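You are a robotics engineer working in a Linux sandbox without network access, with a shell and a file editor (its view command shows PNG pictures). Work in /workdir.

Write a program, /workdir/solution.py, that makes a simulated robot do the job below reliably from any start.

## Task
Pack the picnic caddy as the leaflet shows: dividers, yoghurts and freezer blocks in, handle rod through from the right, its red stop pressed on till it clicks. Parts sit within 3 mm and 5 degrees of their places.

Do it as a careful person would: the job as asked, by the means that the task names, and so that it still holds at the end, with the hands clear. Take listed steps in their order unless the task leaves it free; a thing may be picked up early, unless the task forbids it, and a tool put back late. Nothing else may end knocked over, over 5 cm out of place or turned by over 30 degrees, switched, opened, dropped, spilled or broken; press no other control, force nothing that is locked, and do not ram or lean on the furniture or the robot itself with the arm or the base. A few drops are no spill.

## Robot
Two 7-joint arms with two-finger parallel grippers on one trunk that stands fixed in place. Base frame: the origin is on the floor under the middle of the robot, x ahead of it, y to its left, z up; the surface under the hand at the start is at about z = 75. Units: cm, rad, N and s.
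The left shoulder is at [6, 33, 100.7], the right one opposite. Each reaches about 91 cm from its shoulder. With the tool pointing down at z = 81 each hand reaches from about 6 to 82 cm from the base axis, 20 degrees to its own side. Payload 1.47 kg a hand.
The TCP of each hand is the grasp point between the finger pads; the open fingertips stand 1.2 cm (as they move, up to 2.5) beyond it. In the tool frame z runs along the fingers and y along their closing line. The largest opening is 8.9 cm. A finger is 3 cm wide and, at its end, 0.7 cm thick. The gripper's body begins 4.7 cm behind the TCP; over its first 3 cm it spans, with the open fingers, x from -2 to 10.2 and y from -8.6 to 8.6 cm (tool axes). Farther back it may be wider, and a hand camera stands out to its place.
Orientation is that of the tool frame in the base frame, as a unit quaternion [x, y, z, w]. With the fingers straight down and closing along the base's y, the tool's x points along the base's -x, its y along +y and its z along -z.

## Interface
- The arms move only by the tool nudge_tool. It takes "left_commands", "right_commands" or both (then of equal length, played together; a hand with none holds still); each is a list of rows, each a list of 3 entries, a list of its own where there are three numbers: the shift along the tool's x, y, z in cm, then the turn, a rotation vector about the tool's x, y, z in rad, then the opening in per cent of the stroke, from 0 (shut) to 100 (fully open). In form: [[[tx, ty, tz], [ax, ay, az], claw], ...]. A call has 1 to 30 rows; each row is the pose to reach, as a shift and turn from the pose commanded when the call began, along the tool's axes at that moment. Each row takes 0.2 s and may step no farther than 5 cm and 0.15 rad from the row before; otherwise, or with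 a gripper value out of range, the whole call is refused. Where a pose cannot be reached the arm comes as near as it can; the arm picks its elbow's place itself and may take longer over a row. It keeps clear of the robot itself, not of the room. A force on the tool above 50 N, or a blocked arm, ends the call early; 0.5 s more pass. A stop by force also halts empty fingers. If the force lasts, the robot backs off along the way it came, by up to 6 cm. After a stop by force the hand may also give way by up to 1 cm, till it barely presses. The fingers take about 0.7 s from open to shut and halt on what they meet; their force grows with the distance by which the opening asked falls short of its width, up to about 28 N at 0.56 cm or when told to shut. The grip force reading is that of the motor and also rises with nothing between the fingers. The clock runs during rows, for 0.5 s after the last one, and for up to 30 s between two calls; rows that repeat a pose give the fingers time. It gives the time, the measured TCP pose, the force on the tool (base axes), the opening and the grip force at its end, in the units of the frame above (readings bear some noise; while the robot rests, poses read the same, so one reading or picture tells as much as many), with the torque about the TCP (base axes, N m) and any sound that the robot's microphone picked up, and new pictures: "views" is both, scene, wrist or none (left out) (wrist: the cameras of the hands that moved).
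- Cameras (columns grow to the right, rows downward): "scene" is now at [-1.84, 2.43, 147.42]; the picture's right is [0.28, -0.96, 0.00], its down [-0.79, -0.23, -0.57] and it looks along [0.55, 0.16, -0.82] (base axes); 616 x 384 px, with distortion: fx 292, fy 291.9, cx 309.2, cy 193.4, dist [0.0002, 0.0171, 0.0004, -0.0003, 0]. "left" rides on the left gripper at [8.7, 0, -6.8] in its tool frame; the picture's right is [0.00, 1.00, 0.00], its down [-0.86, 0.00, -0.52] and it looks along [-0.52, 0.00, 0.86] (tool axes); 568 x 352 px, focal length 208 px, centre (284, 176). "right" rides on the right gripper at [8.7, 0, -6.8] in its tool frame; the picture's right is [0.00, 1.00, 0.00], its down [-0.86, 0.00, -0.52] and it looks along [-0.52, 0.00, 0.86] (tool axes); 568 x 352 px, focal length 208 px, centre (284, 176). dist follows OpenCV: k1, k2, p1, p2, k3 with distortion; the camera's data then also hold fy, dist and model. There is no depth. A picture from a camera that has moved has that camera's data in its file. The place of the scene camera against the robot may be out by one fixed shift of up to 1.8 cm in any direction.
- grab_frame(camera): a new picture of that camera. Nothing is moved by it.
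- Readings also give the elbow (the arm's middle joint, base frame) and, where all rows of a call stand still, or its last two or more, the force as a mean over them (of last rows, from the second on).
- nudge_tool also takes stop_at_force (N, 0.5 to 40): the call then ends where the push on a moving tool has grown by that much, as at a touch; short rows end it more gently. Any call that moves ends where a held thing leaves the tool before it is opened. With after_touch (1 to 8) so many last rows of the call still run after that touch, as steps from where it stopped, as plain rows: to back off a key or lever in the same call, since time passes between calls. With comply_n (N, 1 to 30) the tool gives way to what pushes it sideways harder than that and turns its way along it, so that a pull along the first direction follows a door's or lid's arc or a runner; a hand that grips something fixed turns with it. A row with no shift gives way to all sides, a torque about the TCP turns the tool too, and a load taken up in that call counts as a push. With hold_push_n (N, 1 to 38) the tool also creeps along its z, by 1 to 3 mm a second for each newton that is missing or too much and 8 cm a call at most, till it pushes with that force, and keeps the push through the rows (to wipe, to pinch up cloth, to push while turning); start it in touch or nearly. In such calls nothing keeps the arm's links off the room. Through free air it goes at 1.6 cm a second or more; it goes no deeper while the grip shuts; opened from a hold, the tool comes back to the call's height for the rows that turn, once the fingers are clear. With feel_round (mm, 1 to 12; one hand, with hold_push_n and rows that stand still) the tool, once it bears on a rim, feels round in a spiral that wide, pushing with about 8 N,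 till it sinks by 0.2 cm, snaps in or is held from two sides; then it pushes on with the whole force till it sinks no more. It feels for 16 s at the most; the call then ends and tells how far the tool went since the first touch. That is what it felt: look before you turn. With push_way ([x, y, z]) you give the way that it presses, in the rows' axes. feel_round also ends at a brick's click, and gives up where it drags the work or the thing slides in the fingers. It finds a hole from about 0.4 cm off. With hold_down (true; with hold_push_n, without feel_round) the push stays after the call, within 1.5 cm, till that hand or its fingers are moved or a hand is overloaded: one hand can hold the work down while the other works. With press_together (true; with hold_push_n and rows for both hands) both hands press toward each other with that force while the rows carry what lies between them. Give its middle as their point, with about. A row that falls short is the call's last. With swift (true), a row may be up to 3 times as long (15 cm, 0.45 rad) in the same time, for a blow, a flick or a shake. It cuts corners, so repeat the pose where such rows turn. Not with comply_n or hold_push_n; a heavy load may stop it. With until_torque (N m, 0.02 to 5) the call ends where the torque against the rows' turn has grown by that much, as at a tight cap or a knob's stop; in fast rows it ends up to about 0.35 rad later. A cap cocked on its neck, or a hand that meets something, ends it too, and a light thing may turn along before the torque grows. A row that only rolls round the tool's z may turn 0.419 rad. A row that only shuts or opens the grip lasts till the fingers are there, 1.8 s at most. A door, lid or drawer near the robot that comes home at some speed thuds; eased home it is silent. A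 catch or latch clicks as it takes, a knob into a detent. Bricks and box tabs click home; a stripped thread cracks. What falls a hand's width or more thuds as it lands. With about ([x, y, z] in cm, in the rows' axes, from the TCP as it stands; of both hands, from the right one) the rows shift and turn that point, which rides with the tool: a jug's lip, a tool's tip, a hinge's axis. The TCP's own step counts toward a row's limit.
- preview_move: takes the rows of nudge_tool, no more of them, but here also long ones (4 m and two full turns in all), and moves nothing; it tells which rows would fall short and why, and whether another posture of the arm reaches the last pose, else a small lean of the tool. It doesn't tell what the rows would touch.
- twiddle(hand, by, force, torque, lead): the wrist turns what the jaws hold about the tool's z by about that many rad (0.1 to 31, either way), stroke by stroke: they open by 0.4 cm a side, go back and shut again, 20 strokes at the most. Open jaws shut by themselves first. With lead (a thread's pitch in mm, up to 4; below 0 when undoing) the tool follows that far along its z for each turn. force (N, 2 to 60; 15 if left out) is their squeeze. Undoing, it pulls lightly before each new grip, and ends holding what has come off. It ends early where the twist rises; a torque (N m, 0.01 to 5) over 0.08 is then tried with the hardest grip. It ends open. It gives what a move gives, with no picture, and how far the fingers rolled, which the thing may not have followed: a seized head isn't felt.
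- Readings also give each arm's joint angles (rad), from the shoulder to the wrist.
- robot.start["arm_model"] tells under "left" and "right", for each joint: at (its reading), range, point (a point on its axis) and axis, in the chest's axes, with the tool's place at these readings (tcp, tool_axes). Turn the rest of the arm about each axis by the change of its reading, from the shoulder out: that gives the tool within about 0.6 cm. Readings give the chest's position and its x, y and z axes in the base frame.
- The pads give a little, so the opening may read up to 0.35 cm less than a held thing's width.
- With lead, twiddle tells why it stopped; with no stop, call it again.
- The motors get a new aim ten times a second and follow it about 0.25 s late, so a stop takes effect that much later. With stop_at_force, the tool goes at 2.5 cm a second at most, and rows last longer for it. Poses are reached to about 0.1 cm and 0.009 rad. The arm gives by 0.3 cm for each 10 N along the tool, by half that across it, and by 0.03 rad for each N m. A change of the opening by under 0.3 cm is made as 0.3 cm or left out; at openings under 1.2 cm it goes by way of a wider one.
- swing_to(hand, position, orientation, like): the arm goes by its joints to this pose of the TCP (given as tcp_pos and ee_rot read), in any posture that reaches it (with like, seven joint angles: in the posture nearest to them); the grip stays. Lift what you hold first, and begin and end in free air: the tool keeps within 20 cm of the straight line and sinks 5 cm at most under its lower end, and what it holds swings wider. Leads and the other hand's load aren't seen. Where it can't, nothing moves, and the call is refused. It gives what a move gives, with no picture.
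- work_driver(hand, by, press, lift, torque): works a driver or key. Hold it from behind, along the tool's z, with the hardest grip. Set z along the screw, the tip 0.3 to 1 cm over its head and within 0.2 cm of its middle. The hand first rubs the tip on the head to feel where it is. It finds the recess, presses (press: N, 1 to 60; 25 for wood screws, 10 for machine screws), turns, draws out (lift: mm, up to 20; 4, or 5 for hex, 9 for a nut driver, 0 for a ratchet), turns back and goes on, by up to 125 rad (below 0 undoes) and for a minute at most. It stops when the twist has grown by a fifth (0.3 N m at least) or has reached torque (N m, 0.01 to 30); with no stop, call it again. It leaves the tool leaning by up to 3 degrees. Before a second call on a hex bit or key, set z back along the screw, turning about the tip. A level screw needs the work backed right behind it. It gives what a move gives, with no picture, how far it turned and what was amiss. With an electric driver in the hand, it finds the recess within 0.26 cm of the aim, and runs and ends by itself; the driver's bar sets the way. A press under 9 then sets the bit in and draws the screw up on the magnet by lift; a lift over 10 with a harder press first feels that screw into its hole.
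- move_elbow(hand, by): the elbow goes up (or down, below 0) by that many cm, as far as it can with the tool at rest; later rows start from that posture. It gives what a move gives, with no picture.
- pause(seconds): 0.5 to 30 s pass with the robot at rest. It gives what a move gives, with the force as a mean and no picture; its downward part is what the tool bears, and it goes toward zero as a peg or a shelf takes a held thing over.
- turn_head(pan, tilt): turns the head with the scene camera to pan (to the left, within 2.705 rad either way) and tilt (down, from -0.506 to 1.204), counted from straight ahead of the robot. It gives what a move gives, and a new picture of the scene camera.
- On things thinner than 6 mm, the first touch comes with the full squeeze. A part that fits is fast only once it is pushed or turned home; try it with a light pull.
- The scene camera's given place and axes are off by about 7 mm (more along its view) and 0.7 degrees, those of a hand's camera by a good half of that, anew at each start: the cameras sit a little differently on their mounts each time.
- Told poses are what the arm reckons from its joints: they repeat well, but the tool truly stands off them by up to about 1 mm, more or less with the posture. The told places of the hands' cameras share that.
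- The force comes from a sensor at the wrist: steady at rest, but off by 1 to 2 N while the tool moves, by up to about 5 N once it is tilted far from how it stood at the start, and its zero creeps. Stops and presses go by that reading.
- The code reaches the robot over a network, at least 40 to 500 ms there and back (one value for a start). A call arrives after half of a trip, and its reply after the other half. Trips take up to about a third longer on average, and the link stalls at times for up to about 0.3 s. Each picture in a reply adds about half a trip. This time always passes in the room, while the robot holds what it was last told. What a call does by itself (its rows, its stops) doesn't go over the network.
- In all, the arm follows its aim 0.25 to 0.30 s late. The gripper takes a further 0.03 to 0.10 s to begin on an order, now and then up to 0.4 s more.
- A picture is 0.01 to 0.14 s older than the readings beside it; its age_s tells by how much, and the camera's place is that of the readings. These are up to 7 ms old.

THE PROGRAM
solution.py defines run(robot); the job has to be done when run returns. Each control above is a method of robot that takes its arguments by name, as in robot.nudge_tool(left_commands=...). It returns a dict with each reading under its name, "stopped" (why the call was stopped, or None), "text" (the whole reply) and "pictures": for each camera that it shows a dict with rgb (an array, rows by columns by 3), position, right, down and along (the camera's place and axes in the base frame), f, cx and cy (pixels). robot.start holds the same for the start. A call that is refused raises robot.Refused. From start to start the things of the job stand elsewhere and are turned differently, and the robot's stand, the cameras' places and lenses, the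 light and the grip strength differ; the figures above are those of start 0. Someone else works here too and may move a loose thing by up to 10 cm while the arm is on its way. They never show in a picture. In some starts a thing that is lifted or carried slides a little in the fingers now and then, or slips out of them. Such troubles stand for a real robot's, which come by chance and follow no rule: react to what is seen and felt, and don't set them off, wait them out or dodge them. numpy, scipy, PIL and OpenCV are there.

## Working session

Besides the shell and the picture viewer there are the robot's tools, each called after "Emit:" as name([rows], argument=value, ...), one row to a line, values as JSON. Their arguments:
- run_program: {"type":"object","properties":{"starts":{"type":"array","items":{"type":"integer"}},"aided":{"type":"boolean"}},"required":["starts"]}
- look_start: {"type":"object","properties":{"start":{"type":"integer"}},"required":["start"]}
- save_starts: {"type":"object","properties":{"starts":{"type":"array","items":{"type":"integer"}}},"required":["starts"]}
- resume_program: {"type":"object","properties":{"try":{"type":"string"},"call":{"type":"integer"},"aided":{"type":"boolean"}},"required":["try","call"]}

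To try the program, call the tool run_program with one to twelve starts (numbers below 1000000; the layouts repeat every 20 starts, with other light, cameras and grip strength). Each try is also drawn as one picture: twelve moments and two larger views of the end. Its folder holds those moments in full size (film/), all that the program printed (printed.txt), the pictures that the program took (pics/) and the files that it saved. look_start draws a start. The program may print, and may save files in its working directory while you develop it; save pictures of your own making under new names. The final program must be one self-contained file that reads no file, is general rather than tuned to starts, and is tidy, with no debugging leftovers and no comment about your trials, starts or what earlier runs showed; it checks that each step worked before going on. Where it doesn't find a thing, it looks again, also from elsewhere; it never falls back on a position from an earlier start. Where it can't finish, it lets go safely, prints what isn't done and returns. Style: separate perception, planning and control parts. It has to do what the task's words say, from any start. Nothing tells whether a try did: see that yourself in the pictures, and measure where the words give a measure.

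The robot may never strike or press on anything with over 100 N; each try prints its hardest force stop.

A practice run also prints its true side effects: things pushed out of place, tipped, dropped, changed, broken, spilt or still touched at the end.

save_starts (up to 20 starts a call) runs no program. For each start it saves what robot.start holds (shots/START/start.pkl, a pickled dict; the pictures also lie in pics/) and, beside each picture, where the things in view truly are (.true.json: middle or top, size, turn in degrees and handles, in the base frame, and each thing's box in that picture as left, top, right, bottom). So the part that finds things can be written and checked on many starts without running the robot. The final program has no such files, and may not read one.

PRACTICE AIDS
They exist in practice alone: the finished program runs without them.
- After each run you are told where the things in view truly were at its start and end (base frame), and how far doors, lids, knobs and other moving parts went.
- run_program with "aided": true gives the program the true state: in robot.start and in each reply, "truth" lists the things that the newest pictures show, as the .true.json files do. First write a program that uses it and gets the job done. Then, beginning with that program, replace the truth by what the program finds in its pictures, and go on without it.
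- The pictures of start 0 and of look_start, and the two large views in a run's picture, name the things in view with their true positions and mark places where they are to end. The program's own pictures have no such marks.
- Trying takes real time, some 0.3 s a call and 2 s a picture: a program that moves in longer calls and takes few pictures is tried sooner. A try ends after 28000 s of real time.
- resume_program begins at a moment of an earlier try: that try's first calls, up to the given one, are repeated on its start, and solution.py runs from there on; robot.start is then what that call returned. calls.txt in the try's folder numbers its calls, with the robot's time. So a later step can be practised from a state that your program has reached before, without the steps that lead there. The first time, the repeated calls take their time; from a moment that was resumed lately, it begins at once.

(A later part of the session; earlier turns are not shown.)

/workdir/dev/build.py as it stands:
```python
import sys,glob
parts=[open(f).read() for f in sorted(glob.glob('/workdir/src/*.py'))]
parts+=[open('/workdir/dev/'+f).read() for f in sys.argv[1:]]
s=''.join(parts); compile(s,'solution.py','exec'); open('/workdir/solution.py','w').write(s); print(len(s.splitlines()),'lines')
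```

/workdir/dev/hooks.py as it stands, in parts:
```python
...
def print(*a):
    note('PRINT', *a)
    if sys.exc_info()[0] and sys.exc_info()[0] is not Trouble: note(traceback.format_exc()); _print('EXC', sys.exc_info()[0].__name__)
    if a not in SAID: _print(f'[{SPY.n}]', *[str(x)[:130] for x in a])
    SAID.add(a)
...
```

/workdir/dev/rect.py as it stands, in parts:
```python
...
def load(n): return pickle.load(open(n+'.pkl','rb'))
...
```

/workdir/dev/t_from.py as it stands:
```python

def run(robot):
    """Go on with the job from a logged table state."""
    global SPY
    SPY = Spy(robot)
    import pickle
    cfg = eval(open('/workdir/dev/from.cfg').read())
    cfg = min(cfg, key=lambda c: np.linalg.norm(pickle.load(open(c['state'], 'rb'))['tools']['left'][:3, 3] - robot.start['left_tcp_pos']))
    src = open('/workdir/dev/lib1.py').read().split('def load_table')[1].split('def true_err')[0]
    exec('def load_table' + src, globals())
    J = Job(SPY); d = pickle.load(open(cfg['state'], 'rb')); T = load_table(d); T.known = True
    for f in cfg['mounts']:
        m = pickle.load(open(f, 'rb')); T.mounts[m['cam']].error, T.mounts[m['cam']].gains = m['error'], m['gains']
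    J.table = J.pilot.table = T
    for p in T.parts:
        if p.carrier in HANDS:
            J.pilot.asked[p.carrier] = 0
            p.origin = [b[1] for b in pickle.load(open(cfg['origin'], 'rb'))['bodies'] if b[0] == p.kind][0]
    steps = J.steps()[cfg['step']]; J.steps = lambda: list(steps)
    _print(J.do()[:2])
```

```bash
cd /workdir; export OMP_NUM_THREADS=1 OPENBLAS_NUM_THREADS=1; python - <<'E'
import pickle,glob
for r,ns in (('046_start2001',(146,147,152,157)),('046_start2005',(139,140,149))):
    for n in ns:
        try:
            d=pickle.load(open(f'runs/{r}/v{n:04d}.pkl','rb')); print(r,n,d['cam'],d['clock'])
        except Exception as e: print(r,n,e)
E
cat > dev/from.cfg <<'E'
[dict(state='/workdir/runs/046_start2001/v0147.pkl', mounts=['/workdir/runs/046_start2001/v0%d.pkl' % n for n in (146, 147, 157)], step=slice(4,6)),
 dict(state='/workdir/runs/046_start2005/v0140.pkl', mounts=['/workdir/runs/046_start2005/v0%d.pkl' % n for n in (139, 140, 149)], step=slice(4,6))]
E
sed -n 140,150p runs/046_start2001/calls.txt | cut -c1-200; sed -n 134,144p runs/046_start2005/calls.txt | cut -c1-200; grep -n "STEP" runs/046_start2001/notes.txt runs/046_start2005/notes.txt; python dev/build.py hooks.py t_from.py
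```

```text
046_start2001 146 left 322.9
046_start2001 147 right 322.9
046_start2001 152 left 339.9
046_start2001 157 scene 345.9
046_start2005 139 left 296.1
046_start2005 140 right 296.1
046_start2005 149 scene 323.7
140 309.7 s grab_frame
141 309.8 s grab_frame
142 313.1 s nudge_tool
143 319.3 s nudge_tool
144 320.9 s nudge_tool
145 322.9 s nudge_tool
146 323.0 s grab_frame
147 323.1 s grab_frame
148 329.3 s nudge_tool
149 333.4 s nudge_tool
150 334.6 s move_elbow
134 283.4 s grab_frame
135 286.9 s nudge_tool
136 293.2 s nudge_tool
137 294.4 s nudge_tool
138 296.1 s nudge_tool
139 296.2 s grab_frame
140 296.4 s grab_frame
141 307.5 s nudge_tool
142 308.9 s nudge_tool
143 313.6 s nudge_tool
144 318.2 s nudge_tool
runs/046_start2001/notes.txt:1:0 0 STEP find the kit
runs/046_start2001/notes.txt:3:25 45 STEP turn the label to the front
runs/046_start2001/notes.txt:4:25 45 STEP put in the short divider
runs/046_start2001/notes.txt:32:80 176 STEP put in the short divider
runs/046_start2001/notes.txt:63:147 323 STEP put in the short divider
runs/046_start2005/notes.txt:1:0 0 STEP find the kit
runs/046_start2005/notes.txt:3:25 48 STEP turn the label to the front
runs/046_start2005/notes.txt:4:25 48 STEP put in the short divider
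runs/046_start2005/notes.txt:31:81 185 STEP put in the short divider
runs/046_start2005/notes.txt:59:140 296 STEP put in the short divider
2688 lines
```

Emit:
resume_program(try="046_start2001", call=147, aided=true)

```text
start 2001: the program ran to its end; ended at 644 s after 163 calls; force stops 0; side effects: none; picture: runs/047_start2001/film.png
truly, at the start (base frame, cm): wooden picnic caddy middle [46.4, 20.5, 82.8], turned -86.0 degrees; short divider middle [42.6, 57.2, 77.8], turned -90.0 degrees; short divider middle [42.5, 42.4, 77.8], turned -90.0 degrees; short divider middle [37.6, 57.2, 77.8], turned -90.0 degrees; long divider middle [47.3, 49.7, 77.8], turned -90.0 degrees; handle rod middle [32.1, 49.9, 77.0], turned -75.0 degrees; sealed grape yoghurt middle [42.9, 0.2, 80.3], turned -90.0 degrees; sealed grape yoghurt middle [42.9, -7.4, 80.3], turned -90.0 degrees; sealed grape yoghurt middle [42.9, -15.0, 80.3], turned -90.0 degrees; blue freezer block middle [42.8, -22.6, 80.2], turned -90.0 degrees; sealed orange yoghurt middle [33.7, 0.3, 80.3], turned -90.0 degrees; sealed orange yoghurt middle [33.7, -7.3, 80.3], turned -90.0 degrees; sealed orange yoghurt middle [33.7, -14.9, 80.3], turned -90.0 degrees; blue freezer block middle [33.6, -22.5, 80.2], turned -90.0 degrees; red end stop middle [37.1, 42.4, 76.3], turned -90.0 degrees; right caddy tray middle [38.3, -11.1, 75.6], turned -90.0 degrees
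truly, at the end (base frame, cm): wooden picnic caddy middle [46.4, 20.5, 82.8], turned -86.0 degrees; short divider middle [46.8, 14.9, 78.1], turned 4.0 degrees; short divider middle [46.0, 26.2, 78.1], turned -176.0 degrees; short divider middle [46.4, 20.5, 78.1], turned -176.0 degrees; long divider middle [46.4, 20.5, 78.1], turned 94.0 degrees; handle rod middle [31.8, 49.8, 77.0], turned -162.0 degrees; sealed grape yoghurt middle [42.9, 0.2, 80.3], turned -90.0 degrees; sealed grape yoghurt middle [42.9, -7.4, 80.3], turned -90.0 degrees; sealed grape yoghurt middle [42.9, -15.0, 80.3], turned -90.0 degrees; blue freezer block middle [42.8, -22.6, 80.2], turned -90.0 degrees; sealed orange yoghurt middle [33.7, 0.3, 80.3], turned -90.0 degrees; sealed orange yoghurt middle [33.7, -7.3, 80.3], turned -90.0 degrees; sealed orange yoghurt middle [33.7, -14.9, 80.3], turned -90.0 degrees; blue freezer block middle [33.6, -22.5, 80.2], turned -90.0 degrees; red end stop middle [36.9, 42.5, 76.3], turned -89.0 degrees; left caddy tray middle [39.0, 49.9, 75.9], turned -89.0 degrees
[4] put in the short divider: the long divider is not where it was
[33] put in the short divider: the long divider was in the way and has been set aside
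['seat the freezer block', 'seat the freezer block']
```

Emit:
resume_program(try="046_start2005", call=140, aided=true)

```text
start 2005: the program ran to its end; ended at 561 s after 121 calls; force stops 0; side effects: none; picture: runs/048_start2005/film.png
truly, at the start (base frame, cm): wooden picnic caddy middle [49.0, 0.0, 82.8], turned -95.0 degrees; short divider middle [41.8, 38.0, 77.8], turned -90.0 degrees; short divider middle [41.8, 23.2, 77.8], turned -90.0 degrees; short divider middle [36.8, 38.0, 77.8], turned -90.0 degrees; long divider middle [46.6, 30.6, 77.8], turned -90.0 degrees; handle rod middle [31.4, 30.6, 77.0], turned -74.0 degrees; sealed grape yoghurt middle [42.4, -18.9, 80.3], turned -88.0 degrees; sealed grape yoghurt middle [42.7, -26.5, 80.3], turned -88.0 degrees; sealed grape yoghurt middle [43.0, -34.1, 80.3], turned -88.0 degrees; blue freezer block middle [43.3, -41.7, 80.2], turned -88.0 degrees; sealed orange yoghurt middle [33.2, -19.2, 80.3], turned -88.0 degrees; sealed orange yoghurt middle [33.5, -26.8, 80.3], turned -88.0 degrees; sealed orange yoghurt middle [33.8, -34.4, 80.3], turned -88.0 degrees; blue freezer block middle [34.1, -42.0, 80.2], turned -88.0 degrees; red end stop middle [36.4, 23.2, 76.3], turned -90.0 degrees; right caddy tray middle [38.3, -30.5, 75.6], turned -88.0 degrees
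truly, at the end (base frame, cm): wooden picnic caddy middle [49.0, 0.0, 82.8], turned -95.0 degrees; short divider middle [49.5, 5.7, 78.1], turned -5.0 degrees; short divider middle [48.5, -5.6, 78.1], turned -5.0 degrees; short divider middle [49.0, 0.0, 78.1], turned -5.0 degrees; long divider middle [46.9, 34.7, 78.5], turned -90.0 degrees; handle rod middle [31.6, 31.1, 77.0], turned -81.0 degrees; sealed grape yoghurt middle [42.4, -18.9, 80.3], turned -88.0 degrees; sealed grape yoghurt middle [42.7, -26.5, 80.3], turned -88.0 degrees; sealed grape yoghurt middle [43.0, -34.1, 80.3], turned -88.0 degrees; blue freezer block middle [43.3, -41.7, 80.2], turned -88.0 degrees; sealed orange yoghurt middle [33.2, -19.2, 80.3], turned -88.0 degrees; sealed orange yoghurt middle [33.5, -26.8, 80.3], turned -88.0 degrees; sealed orange yoghurt middle [33.8, -34.4, 80.3], turned -88.0 degrees; blue freezer block middle [34.1, -42.0, 80.2], turned -88.0 degrees; red end stop middle [36.3, 8.1, 75.9], turned -85.0 degrees; left caddy tray middle [38.8, 31.2, 75.9], turned -89.0 degrees
[18] put in the short divider: the stop was in the way and has been set aside
[90] put in the long divider: the arms are in each other's way
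[91] recover: the right hand fell short by 1.6 cm (out of reach)
[116] clear up: the long divider met something on its way down
['put in the long divider']
```

```bash
cd /workdir; cut -c1-260 runs/048_start2005/notes.txt | tail -70
```

```text
15 342   feel right 5 False short [ 0.01 -0.02  0.01] [ 0.7 -0.1 -0.7]
16 345   feel right 4 True short [-0.    0.07  1.01] [ 0.8 -0.3 -0.7]
16 345   foot st r 0.008 -0.069 tcp 0.008 -0.067
18 348 PRINT put in the short divider: the stop was in the way and has been set aside
18 348 RECOVER
22 350   see s+l+r | caddy s0.75 d0.11/0.2 err[-0.01 -0.01  0.06] tilt 0
22 350 FORGET short divider [38.16 23.39 75.79]
22 350   see s+l+r | long divider s0.95 d0.07/0.2 err[-0.15 -0.07  0.01] tilt 0 | rod s0.94 d0.09/0.1 err[-0.14 -0.1   0.03] tilt 90 | stop s1.00 d0.05/0.0 err[ 0.   -0.07 -0.  ] tilt 0
30 370   see l+l+l+l | caddy s0.97 d0.04/0.2 err[-0.01  0.02  0.05] tilt 0
30 370   see l+l+l+l | long divider s0.97 d0.08/0.1 err[-0.13 -0.    0.04] tilt 0 | rod s0.98 d0.06/0.0 err[-0.14 -0.04  0.04] tilt 90 | stop s0.98 d0.05/0.0 err[-0.04 -0.08 -0.02] tilt 0
30 370   plan short divider 3.8 left [38.14 23.39 75.81] tool z [ 0.04  0.   -1.  ] grip [-1.   -2.19  0.  ] yaw 92 open 6.5 4.5s
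30 370   plan short divider 3.8 left [38.14 23.39 75.81] tool z [ 0.04  0.   -1.  ] grip [-1.   -2.19  0.  ] yaw 92 open 6.5 4.5s
37 406   see l | short divider s0.91 d0.09/0.1 err[-0.01  0.07  0.19] tilt 90
39 411   feel left 4 True short [ 0.03 -0.03  0.35] [-0.2 -0.2  0.8]
41 414   grip left short divider asked 0 got 4.81 25.2
42 416   handover 2.44 [ 0.41 -0.65  0.65] [2.81 0.   1.68] [-0.41  0.   -0.91] 0.8s
47 427 UNWIND right [-2.866, 0.494, 2.789, 2.265, -0.171, 1.347, -0.878]
48 431   unwound [-0.124, -0.463, -0.031, 2.274, -0.019, 1.326, -1.025]
51 436   see l+r | short divider@l s0.84 d0.03/0.2 err[-0.04  0.14  0.06] tilt 47
53 441   feel right 7 False short [0.03 0.   0.08] [-0.4 -0.7 -1. ]
54 442   grip right short divider asked 0 got 0.51 24.7
63 464   see l+r | caddy s0.97 d0.07/0.1 err[-0.03  0.09  0.06] tilt 0 | short divider@r s0.93 d0.07/0.4 err[-0.01  0.04  0.03] tilt 1
64 468   feel right 6 False short [ 0.02 -0.05 -0.02] [ 0.1 -0.6 -0.6]
66 468   see l+r | caddy s0.94 d0.01/0.0 err[-0.02  0.09  0.07] tilt 0 | short divider@r s0.97 d0.05/0.3 err[-0.04 -0.01  0.02] tilt 1
69 470   see l+r | caddy s0.96 d0.01/0.0 err[-0.02  0.1   0.07] tilt 0 | short divider@r s0.94 d0.03/0.4 err[-0.04  0.06 -0.06] tilt 0
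72 471   see l+r | caddy s0.95 d0.01/0.0 err[-0.03  0.09  0.07] tilt 0 | short divider@r s0.93 d0.02/0.1 err[-0.04  0.04 -0.02] tilt 0
74 476   feel right 3 False short [ 0.04  0.   -0.06] [ 0.3  0.1 -1. ]
75 482   feel right 5 True short [0.01 0.   0.32] [ 0.1  0.  -0.6]
75 482   rest short divider in caddy [5.68 0.   3.1 ] [0. 0. 1.] 0.93
79 485   see l+r | caddy s0.94 d0.04/0.0 err[-0.05  0.06  0.08] tilt 0 | short divider s0.91 d0.00/0.0 err[-0.05  0.    0.03] tilt 0
79 485 STEP put in the long divider
79 485   plan long divider 0.0 left [46.47 30.6  77.84] tool z [ 0. -0. -1.] grip [2.84 0.   1.81] yaw 90 open 2.2 0.1s
84 498   see l | long divider s1.00 d0.05/0.0 err[-0.08 -0.01  0.05] tilt 0
86 502   feel left 7 False short [ 0.04 -0.09  0.03] [ 0.3  0.3 -0.6]
87 504   grip left long divider asked 0 got 0.47 25.2
90 510 PRINT put in the long divider: the arms are in each other's way
90 510 RECOVER
91 516 PRINT recover: the right hand fell short by 1.6 cm (out of reach)
91 516 PRINT put in the long divider: the arms are in each other's way
91 516 RECOVER
94 516   see s+l+r | caddy s0.89 d0.03/0.1 err[-0.06  0.04  0.07] tilt 0
94 516   see s+l+r | orange yoghurt s0.92 d0.06/0.1 err[-0.01 -0.13  0.01] tilt 0 | orange yoghurt s0.93 d0.05/0.1 err[-0.02 -0.11 -0.  ] tilt 0 | grape yoghurt s0.86 d0.06/0.0 err[ 0.   -0.05  0.03] tilt 0 | grape yoghurt s0.90 d0.11/0.0 err[ 0.04 -0.06  0.  
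94 516 PRINT put in the long divider: the arms are in each other's way
94 516 RECOVER
97 516   see s+l+r | caddy s0.89 d0.01/0.1 err[-0.05  0.04  0.07] tilt 0
97 516   see s+l+r | orange yoghurt s0.89 d0.01/0.1 err[-0.01 -0.13  0.  ] tilt 0 | orange yoghurt s0.92 d0.01/0.1 err[-0.03 -0.11 -0.01] tilt 0 | grape yoghurt s0.86 d0.00/0.0 err[ 0.   -0.05  0.03] tilt 0 | grape yoghurt s0.88 d0.02/0.0 err[ 0.03 -0.06  0.  
97 516 PRINT put in the long divider: the arms are in each other's way
97 516 RECOVER
100 516   see s+l+r | caddy s0.89 d0.01/0.1 err[-0.04  0.04  0.07] tilt 0
100 516   see s+l+r | orange yoghurt s0.92 d0.02/0.1 err[-0.   -0.14  0.  ] tilt 0 | orange yoghurt s0.95 d0.01/0.1 err[-0.04 -0.12 -0.02] tilt 0 | grape yoghurt s0.89 d0.03/0.0 err[ 0.02 -0.03  0.03] tilt 0 | grape yoghurt s0.92 d0.01/0.0 err[ 0.03 -0.06  0. 
100 516 PRINT put in the long divider: the arms are in each other's way
100 516 RECOVER
103 516   see s+l+r | caddy s0.88 d0.01/0.0 err[-0.04  0.05  0.06] tilt 0
103 516   see s+l+r | orange yoghurt s0.91 d0.01/0.0 err[-0.01 -0.13 -0.  ] tilt 0 | orange yoghurt s0.94 d0.01/0.0 err[-0.03 -0.12 -0.02] tilt 0 | grape yoghurt s0.83 d0.01/0.0 err[ 0.01 -0.04  0.04] tilt 0 | grape yoghurt s0.94 d0.01/0.0 err[ 0.04 -0.06  0. 
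103 516 PRINT put in the long divider: the arms are in each other's way
103 516 RECOVER
106 516   see s+l+r | caddy s0.89 d0.00/0.0 err[-0.04  0.05  0.06] tilt 0
106 516   see s+l+r | orange yoghurt s0.91 d0.01/0.0 err[-0.   -0.14 -0.  ] tilt 0 | orange yoghurt s0.94 d0.00/0.0 err[-0.03 -0.12 -0.02] tilt 0 | grape yoghurt s0.86 d0.01/0.0 err[ 0.02 -0.03  0.04] tilt 0 | grape yoghurt s0.90 d0.01/0.0 err[ 0.04 -0.07 -0. 
106 516 PRINT put in the long divider: the arms are in each other's way
106 516 RECOVER
109 516   see s+l+r | caddy s0.88 d0.01/0.0 err[-0.04  0.04  0.06] tilt 0
109 516   see s+l+r | orange yoghurt s0.92 d0.01/0.0 err[-0.01 -0.15 -0.01] tilt 0 | orange yoghurt s0.96 d0.01/0.0 err[-0.03 -0.12 -0.03] tilt 0 | grape yoghurt s0.85 d0.01/0.0 err[ 0.01 -0.03  0.04] tilt 0 | grape yoghurt s0.89 d0.01/0.0 err[ 0.04 -0.07 -0. 
109 516 PRINT put in the long divider: the arms are in each other's way
109 516 RECOVER
112 516   see s+l+r | caddy s0.89 d0.01/0.0 err[-0.03  0.05  0.05] tilt 0
112 516   see s+l+r | orange yoghurt s0.93 d0.01/0.0 err[-0.02 -0.16 -0.02] tilt 0 | orange yoghurt s0.96 d0.01/0.0 err[-0.03 -0.13 -0.03] tilt 0 | grape yoghurt s0.85 d0.00/0.0 err[ 0.01 -0.03  0.04] tilt 0 | grape yoghurt s0.87 d0.01/0.0 err[ 0.05 -0.08  0. 
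116 550   feel left 5 True short [0.02 0.03 2.26] [ 0.   0.3 -0.8]
116 550 PRINT clear up: the long divider met something on its way down
117 551   feel left 4 True short [ 0.03 -0.06  7.68] [-0.3 -0.4 -0.4]
117 551   rest long divider  [46.56 30.57 80.81] [ 0.   -0.01  1.  ] 1.0
```

```bash
cd /workdir; cat src/g_pilot.py; cat src/e_plan.py
```

```text
# ======================================================================================
# Control: moving over the table, looking and handling
# ======================================================================================

class Pilot(Arms):
    """Moves the hands and what they hold over the table, and keeps the table's state up to date."""

    def __init__(self, robot, table):
        super().__init__(robot)
        self.table = table

    def view(self, camera, pictures):
        return View(camera, pictures[camera], self.table.mounts[camera], self.tools, self.openings, self.elbows)

    def look(self, *cameras):
        return [self.view(camera, self.robot.grab_frame(camera=camera)['pictures']) for camera in cameras]

    def glance(self, pan):
        """Turn the head, and look down at the table."""
        self.note(self.robot.turn_head(pan=pan, tilt=0.96))
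        return self.look('scene')

    def extent(self, hand):
        return extent(hand, self.tools, self.openings[hand], self.table.bodies)

    def above(self, hand, goal):
        """The lowest pose over a goal that is clear of everything."""
        return Skyline(self.table.obstacles()).over(goal, self.extent(hand))

    def rise(self, hand):
        goal = self.above(hand, self.tools[hand])
        if gap(goal, self.tools[hand])[0] > 0.3:
            self.go(hand, goal)

    def nearness(self, hand, tool):
        """The cost of a pose for how little room it leaves the other arm."""
        return max(0.0, 5 - gap_between(limbs(hand, tool, self.openings[hand]), self.limbs(OTHER[hand]))) / 3

    def crowded(self, hand, poses):
        """Whether a path would bring the arm too near the other one."""
        gaps = [gap_between(limbs(hand, frame, self.openings[hand]), self.limbs(OTHER[hand]))
                for frame in [self.tools[hand], *poses]]
        return min(gaps) < min(0.5, gaps[0] - 0.3)

    def route(self, hand, goal):
        """The straightest path to a spot over a pose that keeps clear of the other arm, if there is any.

        If the arm reaches high enough, it also clears a caddy that has been moved since it was last seen.
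        """
        table, start, points = self.table, self.tools[hand], self.extent(hand)
        away = unit(((start + goal) / 2 - self.tools[OTHER[hand]])[:3, 3] * [1, 1, 0])
        for leeway in ([Body('leeway', table.caddy.pose)], []):
            skyline = Skyline(table.obstacles() + leeway)
            top = skyline.over(goal, points)
            for bulge in (0, 5, 10) if table.held_by(OTHER[hand]) else (0,):
                poses = flight(start, top, self.turning(hand, goal), points, skyline, bulge * away)
                reached = not leeway or max(stretch(hand, frame) for frame in poses) < LONGEST_STRETCH
                if reached and not self.crowded(hand, poses + line(top, goal, 3)):
                    return poses
            if reached:
                break
        return None

    def cross(self, hand, goal, make_way):
        """Go to a spot over a pose; the other hand makes way if it is free."""
        poses = self.route(hand, goal)
        for aside in (0, 9, 18):
            if not poses and make_way and not self.table.held_by(OTHER[hand]):
                self.park(OTHER[hand], aside, False)
                poses = self.route(hand, goal)
        if not poses:
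            raise Trouble('the arms are in each other\'s way')
        self.travel(hand, poses)
        self.check_hold(hand)

    def fly(self, hand, goal, make_way=True):
        """Go to a pose over the top of everything."""
        if self.wound_up(hand):
            self.cross(hand, parking_pose(self.table, hand, 0), make_way)
            self.unwind(hand)
        self.cross(hand, goal, make_way)
        self.land(hand, goal)
        self.check_hold(hand)

    def park(self, hand, aside=0, make_way=True):
        """Bring a hand up and out to its own side, or by so much farther."""
        goal = parking_pose(self.table, hand, aside)
        if ((goal - self.tools[hand])[:3, 3] * [-(aside > 0), SIDES[hand], 1]).max() > 3:
            self.fly(hand, goal, make_way)

    def watch(self, hand, eye, target):
        """Bring a hand's camera to an eye point and aim it at a target, both in the caddy's frame."""
        options = [(cost + effort(hand, tool, 0) + self.nearness(hand, tool), tool)
                   for cost, tool in outlooks(*apply(self.table.caddy.pose, [eye, target]))]
        tool = cheapest(options, lambda tool: 0 if self.route(hand, tool) else 0.5)[1]
        if gap(self.tools[hand], tool)[0] > 1.5:
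            self.fly(hand, tool)

    def circle(self, hand, first, last, variation=0):
        """Four views in four directions, from over a line of spots; variations look from higher up and askew."""
        stations = list(zip((50, 140, 230, 310), (12, 0, 12, 0), np.linspace(first, last, 4)))
        views = []
        for roll, pitch, (x, y, _) in stations[::1 if self.state[f'{hand}_joint angles'][6] < 0 else -1]:
            spot = (max(x, 42), y, TABLE_TOP + 24 + 6 * (variation % 2))
            yaw = bearing(hand, spot) + SIDES[hand] * (roll + 15 * (variation % 3) * np.sign(180 - roll))
            self.fly(hand, self.above(hand, within_reach(hand, pointing(spot, yaw, pitch))))
            views += self.look(hand)
        return views

    def check_hold(self, hand):
        part = self.table.held_by(hand)
        if part and not self.holds(hand):
            raise Trouble(f'the {part.kind} slipped out of the {hand} hand')

    def squeeze(self, hand, kind, expected):
        """Grip a part, a yoghurt no harder than it needs; tells whether it is there with about that width."""
        for opening in (expected - np.array([0.33, 0.63, 0.93]) if 'yoghurt' in kind else [0]):
            if self.grip(hand, opening) - opening > 0.17:
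                return -0.6 < self.openings[hand] - expected < 0.4
        return False

    def close_on(self, way, out):
        """With the hand open before a part: go round it, from the given side, and grip it.

        Where the fingertips have to go low, they feel for the floor first.
        """
        hand, part, grip, opening = way
        goal, expected = part.at(self.tools) @ grip, width(part.kind, grip)
        self.go(hand, moved(goal, (overreach(way, self.tools, out) + 0.7) * out))
        growth = fingertip(expected) - fingertip(opening)
        low = apply(goal, fingertip(expected) * Z)[2] < floor_under(goal, self.table.trays) + 0.25
        if self.feel(hand, moved(goal, -(growth + 0.5) * low * out), *((4, 0.1) if low else (7, 0.4))):
            if (self.tools[hand] - goal)[:3, 3] @ out > 0.35:
                raise Trouble(f'the fingers met something on their way to the {part.kind}')
            self.go(hand, moved(self.tools[hand], (growth + 0.08) * out))
        if not self.squeeze(hand, part.kind, expected):
            self.grip(hand, opening)
            raise Trouble(f'the {part.kind} is not between the fingers')
        frame = inverse(self.tools[hand]) @ part.at(self.tools)
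        part.pose, part.carrier = moved(frame, -(frame @ grip)[1, 3] * Y), hand

    def pick(self, way, lift=2.5):
        hand, part, grip, opening = way
        out = upward(part.at() @ grip)
        self.rise(hand)
        self.grip(hand, opening)
        self.fly(hand, moved(part.at() @ grip, (overreach(way, self.tools, out) + 1.8) * out))
        self.table.track(self.look(hand), *filter(None, [part.carrier, part]))
        part.origin = part.at()
        try:
            self.close_on(way, out)
        except Trouble:
            part.doubts += 1
            self.table.failed_grips.append(part.origin @ grip)
            raise
        self.go(hand, moved(self.tools[hand], lift * Z), 0.8)
        self.check_hold(hand)

    def take_over(self, part, hand, grip, distance=1.3):
        """Take a part that the other hand holds, after a look from a distance; that hand lets go and draws back."""
        giver, way = part.carrier, Way(hand, part, grip, width(part.kind, grip) + 1.9)
        goal = part.at(self.tools) @ grip
        self.grip(hand, way.opening)
        self.fly(hand, goal @ shift(z=-overreach(way, self.tools, -goal[:3, 2]) - distance))
        self.table.track(self.look(*HANDS), part)
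        self.close_on(way, -goal[:3, 2])
        self.grip(giver, self.openings[giver] + 1.9)
        self.go(giver, self.tools[giver] @ shift(z=-4 if part.kind == 'rod' else -6))

    def let_go(self, part, opening=None, away=None):
        hand, grip = part.carrier, inverse(part.pose)
        way = Way(hand, part, grip, opening or release_opening(part.kind, grip))
        self.table.rest(part, part.at(self.tools))
        self.grip(hand, way.opening)
        self.go(hand, moved(self.tools[hand], (overreach(way, self.tools, Z) + 1.8) * Z if away is None else away), 1.0)

    def holding(self, part, place):
        """The tool pose that has a held part at a pose in the caddy's frame."""
        return self.table.caddy.pose @ place @ inverse(part.pose)

    def located(self, part):
        return inverse(self.table.caddy.pose) @ part.at(self.tools)

    def align(self, part, place, across, tolerance, tries):
        """Bring a held part to a pose in the caddy's frame by eye, minding two of the caddy's axes."""
        corners = box(*zip(part.shape.low, part.shape.high))
        self.raise_elbow(part.carrier)
        for _ in range(tries):
            self.table.track(self.look(*HANDS), self.table.caddy, part)
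            error = np.abs(apply(self.located(part), corners) - apply(place, corners))
            if error[:, across].max() < tolerance and error.max() < 0.3:
                return
            self.go(part.carrier, self.holding(part, place), 1.0)

    def set_down(self, part, frame):
        """Lower a held part onto whatever bears it at a pose in the base frame."""
        hand, goal = part.carrier, frame @ inverse(part.pose)
        self.go(hand, moved(goal, (self.tools[hand][2, 3] - goal[2, 3]) * Z), 1.0)
        early = self.tools[hand][2, 3] > goal[2, 3] + 1.3 and self.feel(hand, moved(goal, 1.0 * Z), 5, 0.5)
        if not early:
            self.feel(hand, moved(goal, -1.0 * Z), 4, 0.12)
        if self.tools[hand][2, 3] - goal[2, 3] > 2.0:
            raise Trouble(f'the {part.kind} met something on its way down')
        part.pose = inverse(self.tools[hand]) @ frame

    def put_down(self, part, frame):
        """Carry a held part to a pose; one that is in doubt may have swung down in the fingers, and goes high."""
        hand, sag = part.carrier, 0.0
        if part.doubts:
            sag = 0.8 * np.abs(apply(part.pose, part.shape.skeleton)[:, 0]).max()
            self.go(hand, raised(hand, self.tools[hand], sag))
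        self.fly(hand, raised(hand, self.above(hand, frame @ inverse(part.pose)), sag))
        self.set_down(part, frame)
        self.let_go(part)


# ======================================================================================
# Planning: reach, clearance and paths
# ======================================================================================

SHOULDERS = {'left': np.array([6, 33, 100.7]), 'right': np.array([6, -33, 100.7])}
SIDES = {'left': 1, 'right': -1}
OTHER = {'left': 'right', 'right': 'left'}
UPPER_ARM, FOREARM, FOREARM_BEND, WRIST_OFFSET, WRIST_LENGTH = 29.8, 35.1, 0.222, 7.6, 24.7
EASY_STRETCH, LONGEST_STRETCH = 58.0, 63.3
TABLE_HALF_LENGTH = 62
TOOL_DOWN = pose(matrix=np.diag([-1.0, 1, -1]))


def pointing(position, yaw, pitch=0.0):
    """A tool pose that points down; its camera looks toward yaw, raised by pitch."""
    return shift(*position) @ turn(Z, yaw) @ turn(Y, -pitch) @ TOOL_DOWN


def lean_and_yaw(tool):
    lean = unit(np.cross(-Z, tool[:3, 2])) * np.radians(angle_between(-Z, tool[:3, 2]))
    return lean, yaw_of(rotation(-lean) @ (tool @ TOOL_DOWN)[:3, :3])


def posture(hand, tool):
    """The wrist, the elbow and the last joint's angle, with the elbow on top."""
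    along, shoulder = tool[:3, 2], SHOULDERS[hand]
    wrist = flange = tool[:3, 3] - WRIST_LENGTH * along - shoulder
    for _ in range(4):
        span, normal = np.linalg.norm(wrist), unit(np.cross(Z, wrist))
        cosine = (span ** 2 + FOREARM ** 2 - UPPER_ARM ** 2) / (2 * span * FOREARM)
        from_elbow = rotation(normal * np.arccos(np.clip(cosine, -1, 1))) @ unit(wrist)
        hinge = np.cross(rotation(normal * FOREARM_BEND) @ from_elbow, along)
        hinge = unit(np.sign(hinge @ normal) * hinge + 0.3 * (normal - (normal @ along) * along))
        wrist = flange - WRIST_OFFSET * np.cross(along, hinge)
    roll = SIDES[hand] * np.degrees(np.arctan2(hinge @ tool[:3, 0], -hinge @ tool[:3, 1]))
    return shoulder + wrist, shoulder + wrist - FOREARM * from_elbow, float(roll)


def stretch(hand, tool):
    return float(np.linalg.norm(posture(hand, tool)[0] - SHOULDERS[hand]))


def strain(hand, tool):
    """0 where the arm holds this pose with ease, 1 at the limit of what it should be asked."""
    wrist, _, roll = posture(hand, tool)
    span, overhang = np.linalg.norm(wrist - SHOULDERS[hand]), np.linalg.norm((wrist - SHOULDERS[hand])[:2])
    return max(0.0, (span - EASY_STRETCH) / (LONGEST_STRETCH - EASY_STRETCH), (26 - span) / 10, (14 - overhang) / 10,
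               (abs(roll) - 125) / 35)


def bearing(hand, spot):
    return float(np.degrees(np.arctan2(*(np.asarray(spot) - SHOULDERS[hand])[1::-1])))


def nearer_hand(spot):
    return min(HANDS, key=lambda hand: np.linalg.norm(spot - SHOULDERS[hand]))


def within_reach(hand, tool):
    """The pose, drawn in toward the shoulder as far as the arm needs."""
    inward = unit((SHOULDERS[hand] - tool[:3, 3]) * [1, 1, 0])
    options = [moved(tool, way * inward) for way in range(0, 40, 2)]
    return next((option for option in options if strain(hand, option) < 0.75), tool)


def raised(hand, tool, most):
    """The pose, raised by as much as the arm reaches, up to a limit."""
    options = [moved(tool, rise * Z) for rise in np.arange(most, 0, -2)]
    return next((option for option in options if stretch(hand, option) < LONGEST_STRETCH - 1.5), tool)


def parking_pose(table, hand, aside):
    """A pose over a hand's own side; where the table ends, it goes back toward the robot instead."""
    x, y, _ = table.trays[HANDS.index(hand)].pose[:3, 3]
    spot = np.array([np.clip(x, 40, 48), SIDES[hand] * max(abs(y) + 8, 35 + aside), TABLE_TOP + 29])
    beyond = max(0.0, abs(apply(inverse(table.frame), spot)[0]) - TABLE_HALF_LENGTH)
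    spot -= [min(beyond, 10), SIDES[hand] * beyond, 0]
    return pointing(spot, bearing(hand, spot) + SIDES[hand] * 120)


def limbs(hand, tool, opening, elbow=None):
    """Balls, as rows of x, y, z and radius, that enclose a gripper and its forearm."""
    wrist, planned_elbow, _ = posture(hand, tool)
    elbow = planned_elbow if elbow is None else elbow
    balls = [(8.5, 0, -7.7, 2.9), (4.5, 0, -10, 2), (-1, 0, -10, 5), (0, 0, -17, 5), (0, 0, -WRIST_LENGTH, 5.5)]
    for side in (-1, 1):
        balls += [(0, side * (opening / 2 + 0.3), 0.5, 2.2), (0, side * (2.6 + 0.33 * opening), -5.5, 3.2)]
    balls = np.array(balls)
    balls[:, :3] = apply(tool, balls[:, :3])
    return np.vstack([balls, np.c_[np.linspace(wrist, elbow, 6), np.full(6, 6.0)]])


def gap_between(balls, others):
    distances = np.linalg.norm(balls[:, None, :3] - others[:, :3], axis=2)
    return float((distances - balls[:, 3:] - others[:, 3]).min())


def extent(hand, tools, opening, bodies):
    """Points in the tool frame of a gripper and of whatever it holds."""
    held = [apply(inverse(tools[hand]) @ body.at(tools), body.shape.skeleton)
            for body in bodies if holder(body) == hand]
    return np.vstack([gripper_shape(round(opening, 1)).skeleton, *held])


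def separation(a, b, relative, limit):
    """The gap between two shapes, counted up to a limit; relative is the first one's pose in the other's frame."""
    least = limit
    for shape, other, transform in ((a, b, relative), (b, a, inverse(relative))):
        points = apply(transform, shape.skeleton)
        points = points[((points > other.low - limit) & (points < other.high + limit)).all(1)]
        if len(points):
            least = min(least, float(other.depth(points).min()))
    return least


def clearance(shape, frame, obstacles, limit=1.5):
    """The gap between a shape at a pose and some resting bodies, counted up to a limit."""
    return min(separation(shape, body.shape, inverse(body.at()) @ frame, limit) for body in obstacles)


def upward(tool):
    """The most nearly upward direction in which the pads can slide off what lies between them."""
    return unit(Z - tool[2, 1] * tool[:3, 1])


def room_for(tool, opening, obstacles):
    """The gripper's least gap from the obstacles and the table, on its way down to a pose."""
    shape = gripper_shape(round(opening, 1))
    above_table = apply(tool, shape.skeleton)[:, 2].min() - TABLE_TOP
    gaps = [clearance(shape, moved(tool, rise * upward(tool)), obstacles) for rise in (0, 1.5, 3.5, 6)]
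    return min(above_table, *gaps)


class Skyline:
    """The height that a hand and its load have to keep over each spot of the table."""

    CELL, CORNER, SIZE = 0.5, np.array([-20.0, -110.0]), (280, 440)
    SIDEWAYS, ABOVE = 2.0, 1.8
    LEAST = TABLE_TOP + 10.3  # a yoghurt may have been put anywhere

    def __init__(self, obstacles):
        solids = [apply(body.at(), corners) for body in obstacles for corners in body.shape.corners]
        heights = np.zeros(self.SIZE, 'f4')
        for corners in sorted(solids, key=lambda corners: corners[:, 2].max()):
            outline = cv2.convexHull(self.cells(corners)[:, ::-1].astype(np.int32))
            cv2.fillConvexPoly(heights, outline, float(corners[:, 2].max()))
        width = 2 * round(self.SIDEWAYS / self.CELL) + 1
        disc = cv2.getStructuringElement(cv2.MORPH_ELLIPSE, (width, width))
        self.heights = np.maximum(cv2.dilate(heights, disc), self.LEAST) + self.ABOVE

    def cells(self, points):
        cells = np.round((np.asarray(points)[..., :2] - self.CORNER) / self.CELL).astype(int)
        return np.clip(cells, 0, np.array(self.SIZE) - 1)

    def over(self, frame, points):
        """A frame, raised by as much as some points in it need to be clear."""
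        points = apply(frame, points)
        return moved(frame, max(0.0, (self.heights[tuple(self.cells(points).T)] - points[:, 2]).max()) * Z)


def line(start, goal, step, turning=None):
    """Poses from one to another; turning is roughly the change of yaw, if it isn't the least."""
    (lean0, yaw0), (lean1, yaw1) = lean_and_yaw(start), lean_and_yaw(goal)
    sweep = wrap(yaw1 - yaw0) if turning is None else turning + wrap(yaw1 - yaw0 - turning)
    way = goal[:3, 3] - start[:3, 3]
    count = max(np.linalg.norm(way) / step, (np.radians(abs(sweep)) + np.linalg.norm(lean1 - lean0)) / 0.135)
    return [pose(start[:3, 3] + t * way, rotation(lean0 + t * (lean1 - lean0))) @ turn(Z, yaw0 + t * sweep) @ TOOL_DOWN
            for t in np.linspace(0, 1, max(1, int(np.ceil(count))) + 1)[1:]]


def flight(start, goal, turning, points, skyline, bulge, step=4.0):
    """Poses from start to goal: straight up, across above the skyline, and straight down.

    The way across is bent by the bulge.
    """
    across = [start] + line(start, goal, 2.0, turning)
    across = [moved(frame, bulge * np.sin(phase)) for frame, phase in zip(across, np.linspace(0, np.pi, len(across)))]
    heights = np.array([skyline.over(frame, points)[2, 3] for frame in across])
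    for _ in heights:
        heights[1:-1] = np.maximum(heights[1:-1], np.maximum(heights[2:], heights[:-2]) - 2.0)
    heights = np.minimum(np.maximum.accumulate(heights), np.maximum.accumulate(heights[::-1])[::-1])
    across = [moved(frame, (height - frame[2, 3]) * Z) for frame, height in zip(across, heights)]
    corners = [across[0], across[0], *across[1:], across[-1], goal]
    poses = [start]
    for corner in corners:
        poses += line(poses[-1], corner, step)
    return thinned(poses, step)


def thinned(poses, step):
    """Drop poses that the rows can skip; a repeated pose stays, as a rest at a corner."""
    result = [poses[0]]
    for here, after in zip(poses[1:], poses[2:]):
        distance, angle = gap(result[-1], after)
        if distance > step + 0.2 or angle > 7.8 or min(gap(here, after)[0], gap(here, result[-1])[0]) < 1e-6:
            result.append(here)
    return result[1:] + [poses[-1]]


def outlooks(eye, target):
    """Tool poses, each with a cost, whose camera sits near the eye and has the target below the fingers."""
    ahead = np.array([-np.sin(0.42), 0, np.cos(0.42)])
    for swing, scale, rise in product((0, 12, -12, 30, -30), (1, 1.25, 0.8), (0, 5)):
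        sight = apply(turn(Z, swing), target - eye) * scale - rise * Z
        for twist in (0, 20, -20, 40, -40, 60, -60):
            tool = pointing((0, 0, 0), np.degrees(np.arctan2(sight[1], sight[0])) + twist,
                            angle_between(-Z, sight) - np.degrees(0.42))
            aim = tool[:3, :3] @ ahead
            tool = turn(unit(np.cross(aim, sight)), max(0.0, angle_between(aim, sight) - 15)) @ tool
            cost = abs(twist) / 100 + abs(swing) / 60 + abs(scale - 1) + rise / 25
            yield cost, moved(tool, target - sight - apply(tool, CAMERA_PLACE))
```

View /workdir/runs/048_start2005/film.png

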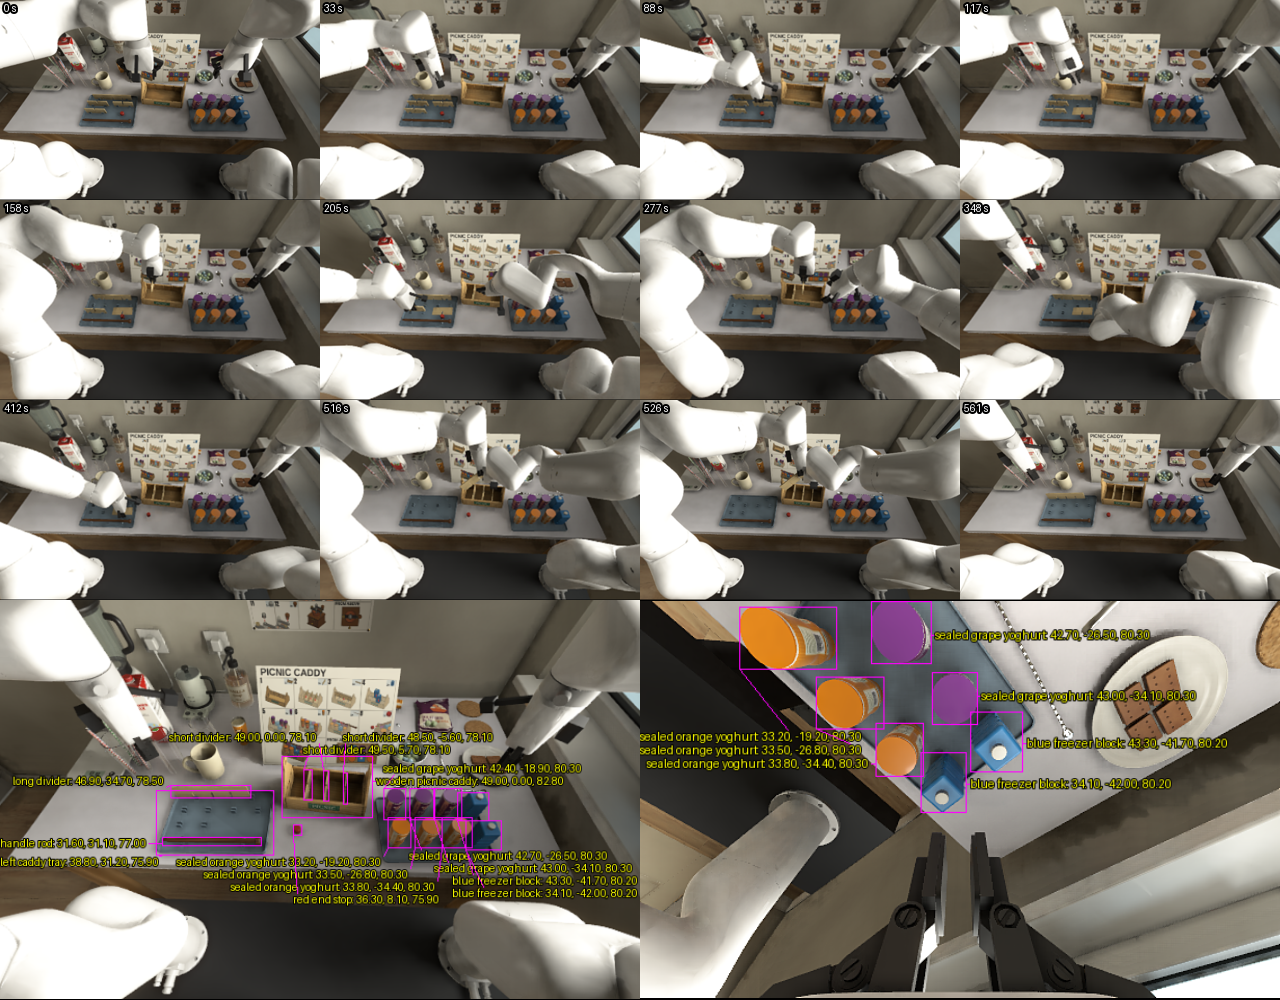

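```bash
cd /workdir; sed -n '/^7[5-9] /,/^9[5] /p' runs/048_start2005/log.txt | cut -c1-250; cat src/f_arms.py; grep -l "each other" runs/*/printed.txt
```

```text
75 nudge_tool 482.1 {'stop_at_force': 5} ('R', 27, [45.71, -5.32, 79.7], [19.32, -30.69, 127.21], [-0.093, 0.325, 0.74], 1.738, 0.47, [0.1, 0.0, -0.6]) STOP
76 nudge_tool 483.3 {} ('R', 2, [45.71, -5.32, 79.69], [19.32, -30.69, 127.21], [-0.093, 0.325, 0.74], 1.738, 1.27, [0.1, 0.1, -1.0]) 
77 nudge_tool 485.3 {} ('R', 7, [45.66, -5.3, 85.28], [14.0, -30.51, 129.31], [-0.19, 0.134, 0.857], 1.464, 1.27, [0.1, -0.3, -0.6]) 
80 nudge_tool 487.4 {} ('L', 2, [37.62, 7.32, 98.55], [-1.9, 35.41, 129.31], [0.377, -0.457, 0.129], 1.801, 2.24, [0.6, -0.2, -0.6]) 
81 nudge_tool 491.3 {} ('L', 16, [41.91, 19.94, 95.58], [1.09, 36.3, 129.91], [0.428, -0.37, -0.194], 0.241, 2.24, [0.1, 0.2, -0.3]) 
82 nudge_tool 495.4 {} ('L', 17, [46.47, 33.44, 89.65], [7.6, 35.0, 130.41], [0.489, -0.141, -0.49], -1.508, 2.24, [0.1, 0.0, -0.2]) 
83 nudge_tool 498.3 {'stop_at_force': 10} ('L', 7, [46.42, 33.42, 84.63], [10.5, 33.48, 130.09], [0.489, -0.03, -0.501], -1.571, 2.24, [0.3, -0.2, -0.4]) 
85 nudge_tool 499.5 {} ('L', 2, [46.47, 33.5, 83.51], [11.3, 32.99, 130.01], [0.489, 0.002, -0.499], -1.585, 2.24, [0.1, 0.1, -0.5]) 
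86 nudge_tool 502.2 {'stop_at_force': 7} ('L', 10, [46.56, 33.34, 79.68], [14.31, 31.4, 129.3], [0.475, 0.117, -0.478], -1.662, 2.24, [0.3, 0.3, -0.6]) 
87 nudge_tool 503.6 {} ('L', 2, [46.56, 33.34, 79.69], [14.31, 31.48, 129.32], [0.476, 0.117, -0.478], -1.663, 0.47, [-0.2, 0.2, -0.5]) 
88 nudge_tool 505.2 {} ('L', 5, [46.55, 33.35, 82.16], [12.39, 32.52, 129.81], [0.478, 0.042, -0.487], -1.611, 0.47, [-0.1, 0.1, -0.8]) 
89 nudge_tool 509.1 {} ('L', 16, [48.54, 3.9, 96.46], [13.9, 26.69, 128.71], [0.764, 0.171, -0.173], -0.74, 0.51, [-2.2, 19.9, -2.0]) 
90 nudge_tool 510.4 {'stop_at_force': 10} ('L', 3, [48.51, 2.98, 96.95], [13.8, 26.59, 128.71], [0.768, 0.171, -0.164], -0.735, 0.55, [0.3, 21.9, -1.7]) 
91 nudge_tool 515.9 {} ('R', 6, [45.54, -5.3, 93.28], [6.2, -29.01, 130.22], [-0.178, -0.134, 0.86], 1.025, 1.27, [-2.4, -6.4, -10.4]) 
113 nudge_tool 541.2 {} ('L', 12, [46.42, 33.34, 97.27], [4.99, 36.4, 130.31], [0.531, -0.243, -0.483], -1.445, 0.47, [0.2, 0.1, -0.9]) 
114 nudge_tool 544.4 {'stop_at_force': 10} ('L', 7, [46.5, 33.36, 91.36], [6.91, 35.5, 130.3], [0.525, -0.171, -0.524], -1.503, 0.47, [-0.4, 0.1, -0.5]) 
115 nudge_tool 545.4 {} ('L', 2, [46.5, 33.35, 91.37], [6.91, 35.5, 130.3], [0.525, -0.171, -0.524], -1.503, 0.47, [-0.3, -0.1, -0.5]) 
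116 nudge_tool 549.9 {'stop_at_force': 5} ('L', 22, [46.54, 33.37, 82.95], [11.88, 32.7, 129.9], [0.524, 0.026, -0.531], -1.587, 0.47, [0.0, 0.3, -0.8]) STOP
117 nudge_tool 551.2 {'stop_at_force': 4} ('L', 27, [46.57, 33.31, 82.68], [12.1, 32.5, 129.8], [0.522, 0.033, -0.527], -1.592, 0.47, [-0.3, -0.4, -0.4]) STOP
118 nudge_tool 552.4 {} ('L', 2, [46.57, 33.31, 82.68], [12.1, 32.5, 129.8], [0.522, 0.033, -0.527], -1.592, 1.27, [-0.2, 0.3, -0.2]) 
119 nudge_tool 554.3 {} ('L', 6, [46.44, 33.4, 87.6], [8.8, 34.39, 130.31], [0.511, -0.094, -0.517], -1.525, 1.27, [-0.2, 0.4, -0.5]) 
120 nudge_tool 557.7 {} ('L', 14, [40.05, 38.97, 103.95], [-2.61, 37.71, 128.81], [0.297, -0.494, -0.38], -0.876, 1.27, [-0.2, 0.2, -0.5]) 
121 nudge_tool 561.0 {} ('R', 13, [39.95, -38.69, 103.97], [-2.42, -33.72, 129.19], [-0.002, -0.463, -0.134], -0.99, 1.27, [-0.2, -0.2, -0.6]) 


# ======================================================================================
# Control: the arms
# ======================================================================================

class Arms:
    """Moves the hands to poses in the base frame and keeps the latest readings."""

    def __init__(self, robot):
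        self.robot, self.state = robot, robot.start
        self.asked = self.openings
        self.clicked = False

    @property
    def tools(self):
        return {hand: pose(self.state[f'{hand}_tcp_pos'], Rotation.from_quat(self.state[f'{hand}_ee_rot']).as_matrix())
                for hand in HANDS}

    @property
    def openings(self):
        return {hand: float(self.state[f'{hand}_opening']) for hand in HANDS}

    @property
    def elbows(self):
        return {hand: np.array(self.state[f'{hand}_elbow'], float) for hand in HANDS}

    def note(self, reply):
        self.state = reply
        self.clicked |= any(word in str(reply.get('heard')) for word in ('snap', 'click'))
        return reply['stopped']

    def rows(self, hand, steps):
        claw = float(np.clip(100 * self.asked[hand] / FULL_OPENING, 0, 100))
        return {f'{hand}_commands': [[step[:3, 3].tolist(), rotvec(step).tolist(), claw] for step in steps]}

    def send(self, hand, steps, **options):
        """One call, with poses relative to the commanded one; tells why it was stopped, if so."""
        return self.note(self.robot.nudge_tool(**self.rows(hand, steps), **options))

    def advance_both(self, way):
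        """Shift both hands by this much along their own x axes, away from their cameras."""
        steps = [shift(x=-part) for part in np.linspace(0, way, 4 + int(abs(way) / 0.3))[1:]]
        return self.note(self.robot.nudge_tool(**self.rows('left', steps), **self.rows('right', steps)))

    def follow(self, hand, poses, **options):
        origin = self.tools[hand]
        poses = line(origin, poses[0], 4.5)[:-1] + poses
        while poses:
            count = 1
            while count < min(30, len(poses)) and gap(origin, poses[count])[1] < 165:
                count += 1
            stopped = self.send(hand, [inverse(origin) @ frame for frame in poses[:count]], **options)
            if stopped:
                return stopped
            origin, poses = poses[count - 1], poses[count:]
        return None

    def go(self, hand, goal, step=2.0):
        """Move in a straight line through free air."""
        self.arrive(hand, goal, self.follow(hand, line(self.tools[hand], goal, step) + [goal]))

    def land(self, hand, goal):
        """Go down to a pose, ready to stop at anything that has been put in the way."""
        if np.greater(gap(self.tools[hand], goal), (0.3, 1)).any():
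            self.arrive(hand, goal, self.follow(hand, line(self.tools[hand], goal, 1.0) + [goal], stop_at_force=10))

    def arrive(self, hand, goal, stopped, slack=1):
        distance, angle = gap(self.tools[hand], goal)
        if stopped or distance > slack or angle > 4 * slack:
            raise Trouble(f'the {hand} hand fell short by {distance:.1f} cm ({stopped or "out of reach"})')

    def feel(self, hand, goal, force, step=0.15):
        """Move in a straight line till the push has grown by the force; tells whether it did."""
        held = self.holds(hand)
        stopped = self.follow(hand, line(self.tools[hand], goal, step), stop_at_force=force)
        if held and not self.holds(hand) or stopped and 'force' not in stopped:
            raise Trouble(f'the {hand} hand was stopped ({stopped})')
        return bool(stopped)

    def holds(self, hand):
        return self.openings[hand] - self.asked[hand] > 0.12

    def grip(self, hand, opening):
        """Ask for an opening; gives the one that the fingers came to."""
        self.asked[hand] = opening
        self.send(hand, [np.eye(4)] * 2)
        return self.openings[hand]

    def force(self, hand):
        return np.array(self.state[f'{hand}_wrist_force'], float)

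    def turning(self, hand, goal):
        """Roughly the change of yaw toward a pose that keeps the last joint within its range."""
        return SIDES[hand] * (posture(hand, goal)[2] - np.degrees(self.state[f'{hand}_joint angles'][6]))

    def limbs(self, hand):
        return limbs(hand, self.tools[hand], self.openings[hand], self.elbows[hand])

    def raise_elbow(self, hand):
        """The elbow strays as the hand moves and turns; bring it back on top, away from the room."""
        wanted, elbow = posture(hand, self.tools[hand])[1], self.elbows[hand]
        if np.linalg.norm(elbow - wanted) > 10 and elbow[2] < wanted[2] - 1:
            self.note(self.robot.move_elbow(hand=hand, by=float(wanted[2] - elbow[2] + 1)))

    def wound_up(self, hand):
        """Whether the shoulder has turned nearly to its end, as it may when the elbow passes over it."""
        return abs(self.state[f'{hand}_joint angles'][0]) > (2.8 if self.holds(hand) else 2.3)

    def unwind(self, hand):
        """Turn the shoulder back, with the hand in open air."""
        position, orientation, angles = (self.state[f'{hand}_{key}'] for key in ('tcp_pos', 'ee_rot', 'joint angles'))
        like = [-float(np.radians(bearing(hand, position))), 0.0, 0.0, *angles[3:]]
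        self.note(self.robot.swing_to(hand=hand, position=position, orientation=orientation, like=like))

    def travel(self, hand, poses):
        """Follow a long path through free air, minding the elbow on the way."""
        while poses:
            start = self.tools[hand]
            count = next((i for i, frame in enumerate(poses[:-6]) if gap(start, frame)[1] > 95), len(poses))
            self.arrive(hand, poses[count - 1], self.follow(hand, poses[:count]), 3)
            self.raise_elbow(hand)
            poses = poses[count:]
runs/012_start2/printed.txt
runs/017_start0/printed.txt
runs/017_start1/printed.txt
runs/017_start14/printed.txt
runs/017_start2/printed.txt
runs/017_start3/printed.txt
runs/017_start5/printed.txt
runs/026_start64/printed.txt
runs/028_start122/printed.txt
runs/048_start2005/printed.txt
```

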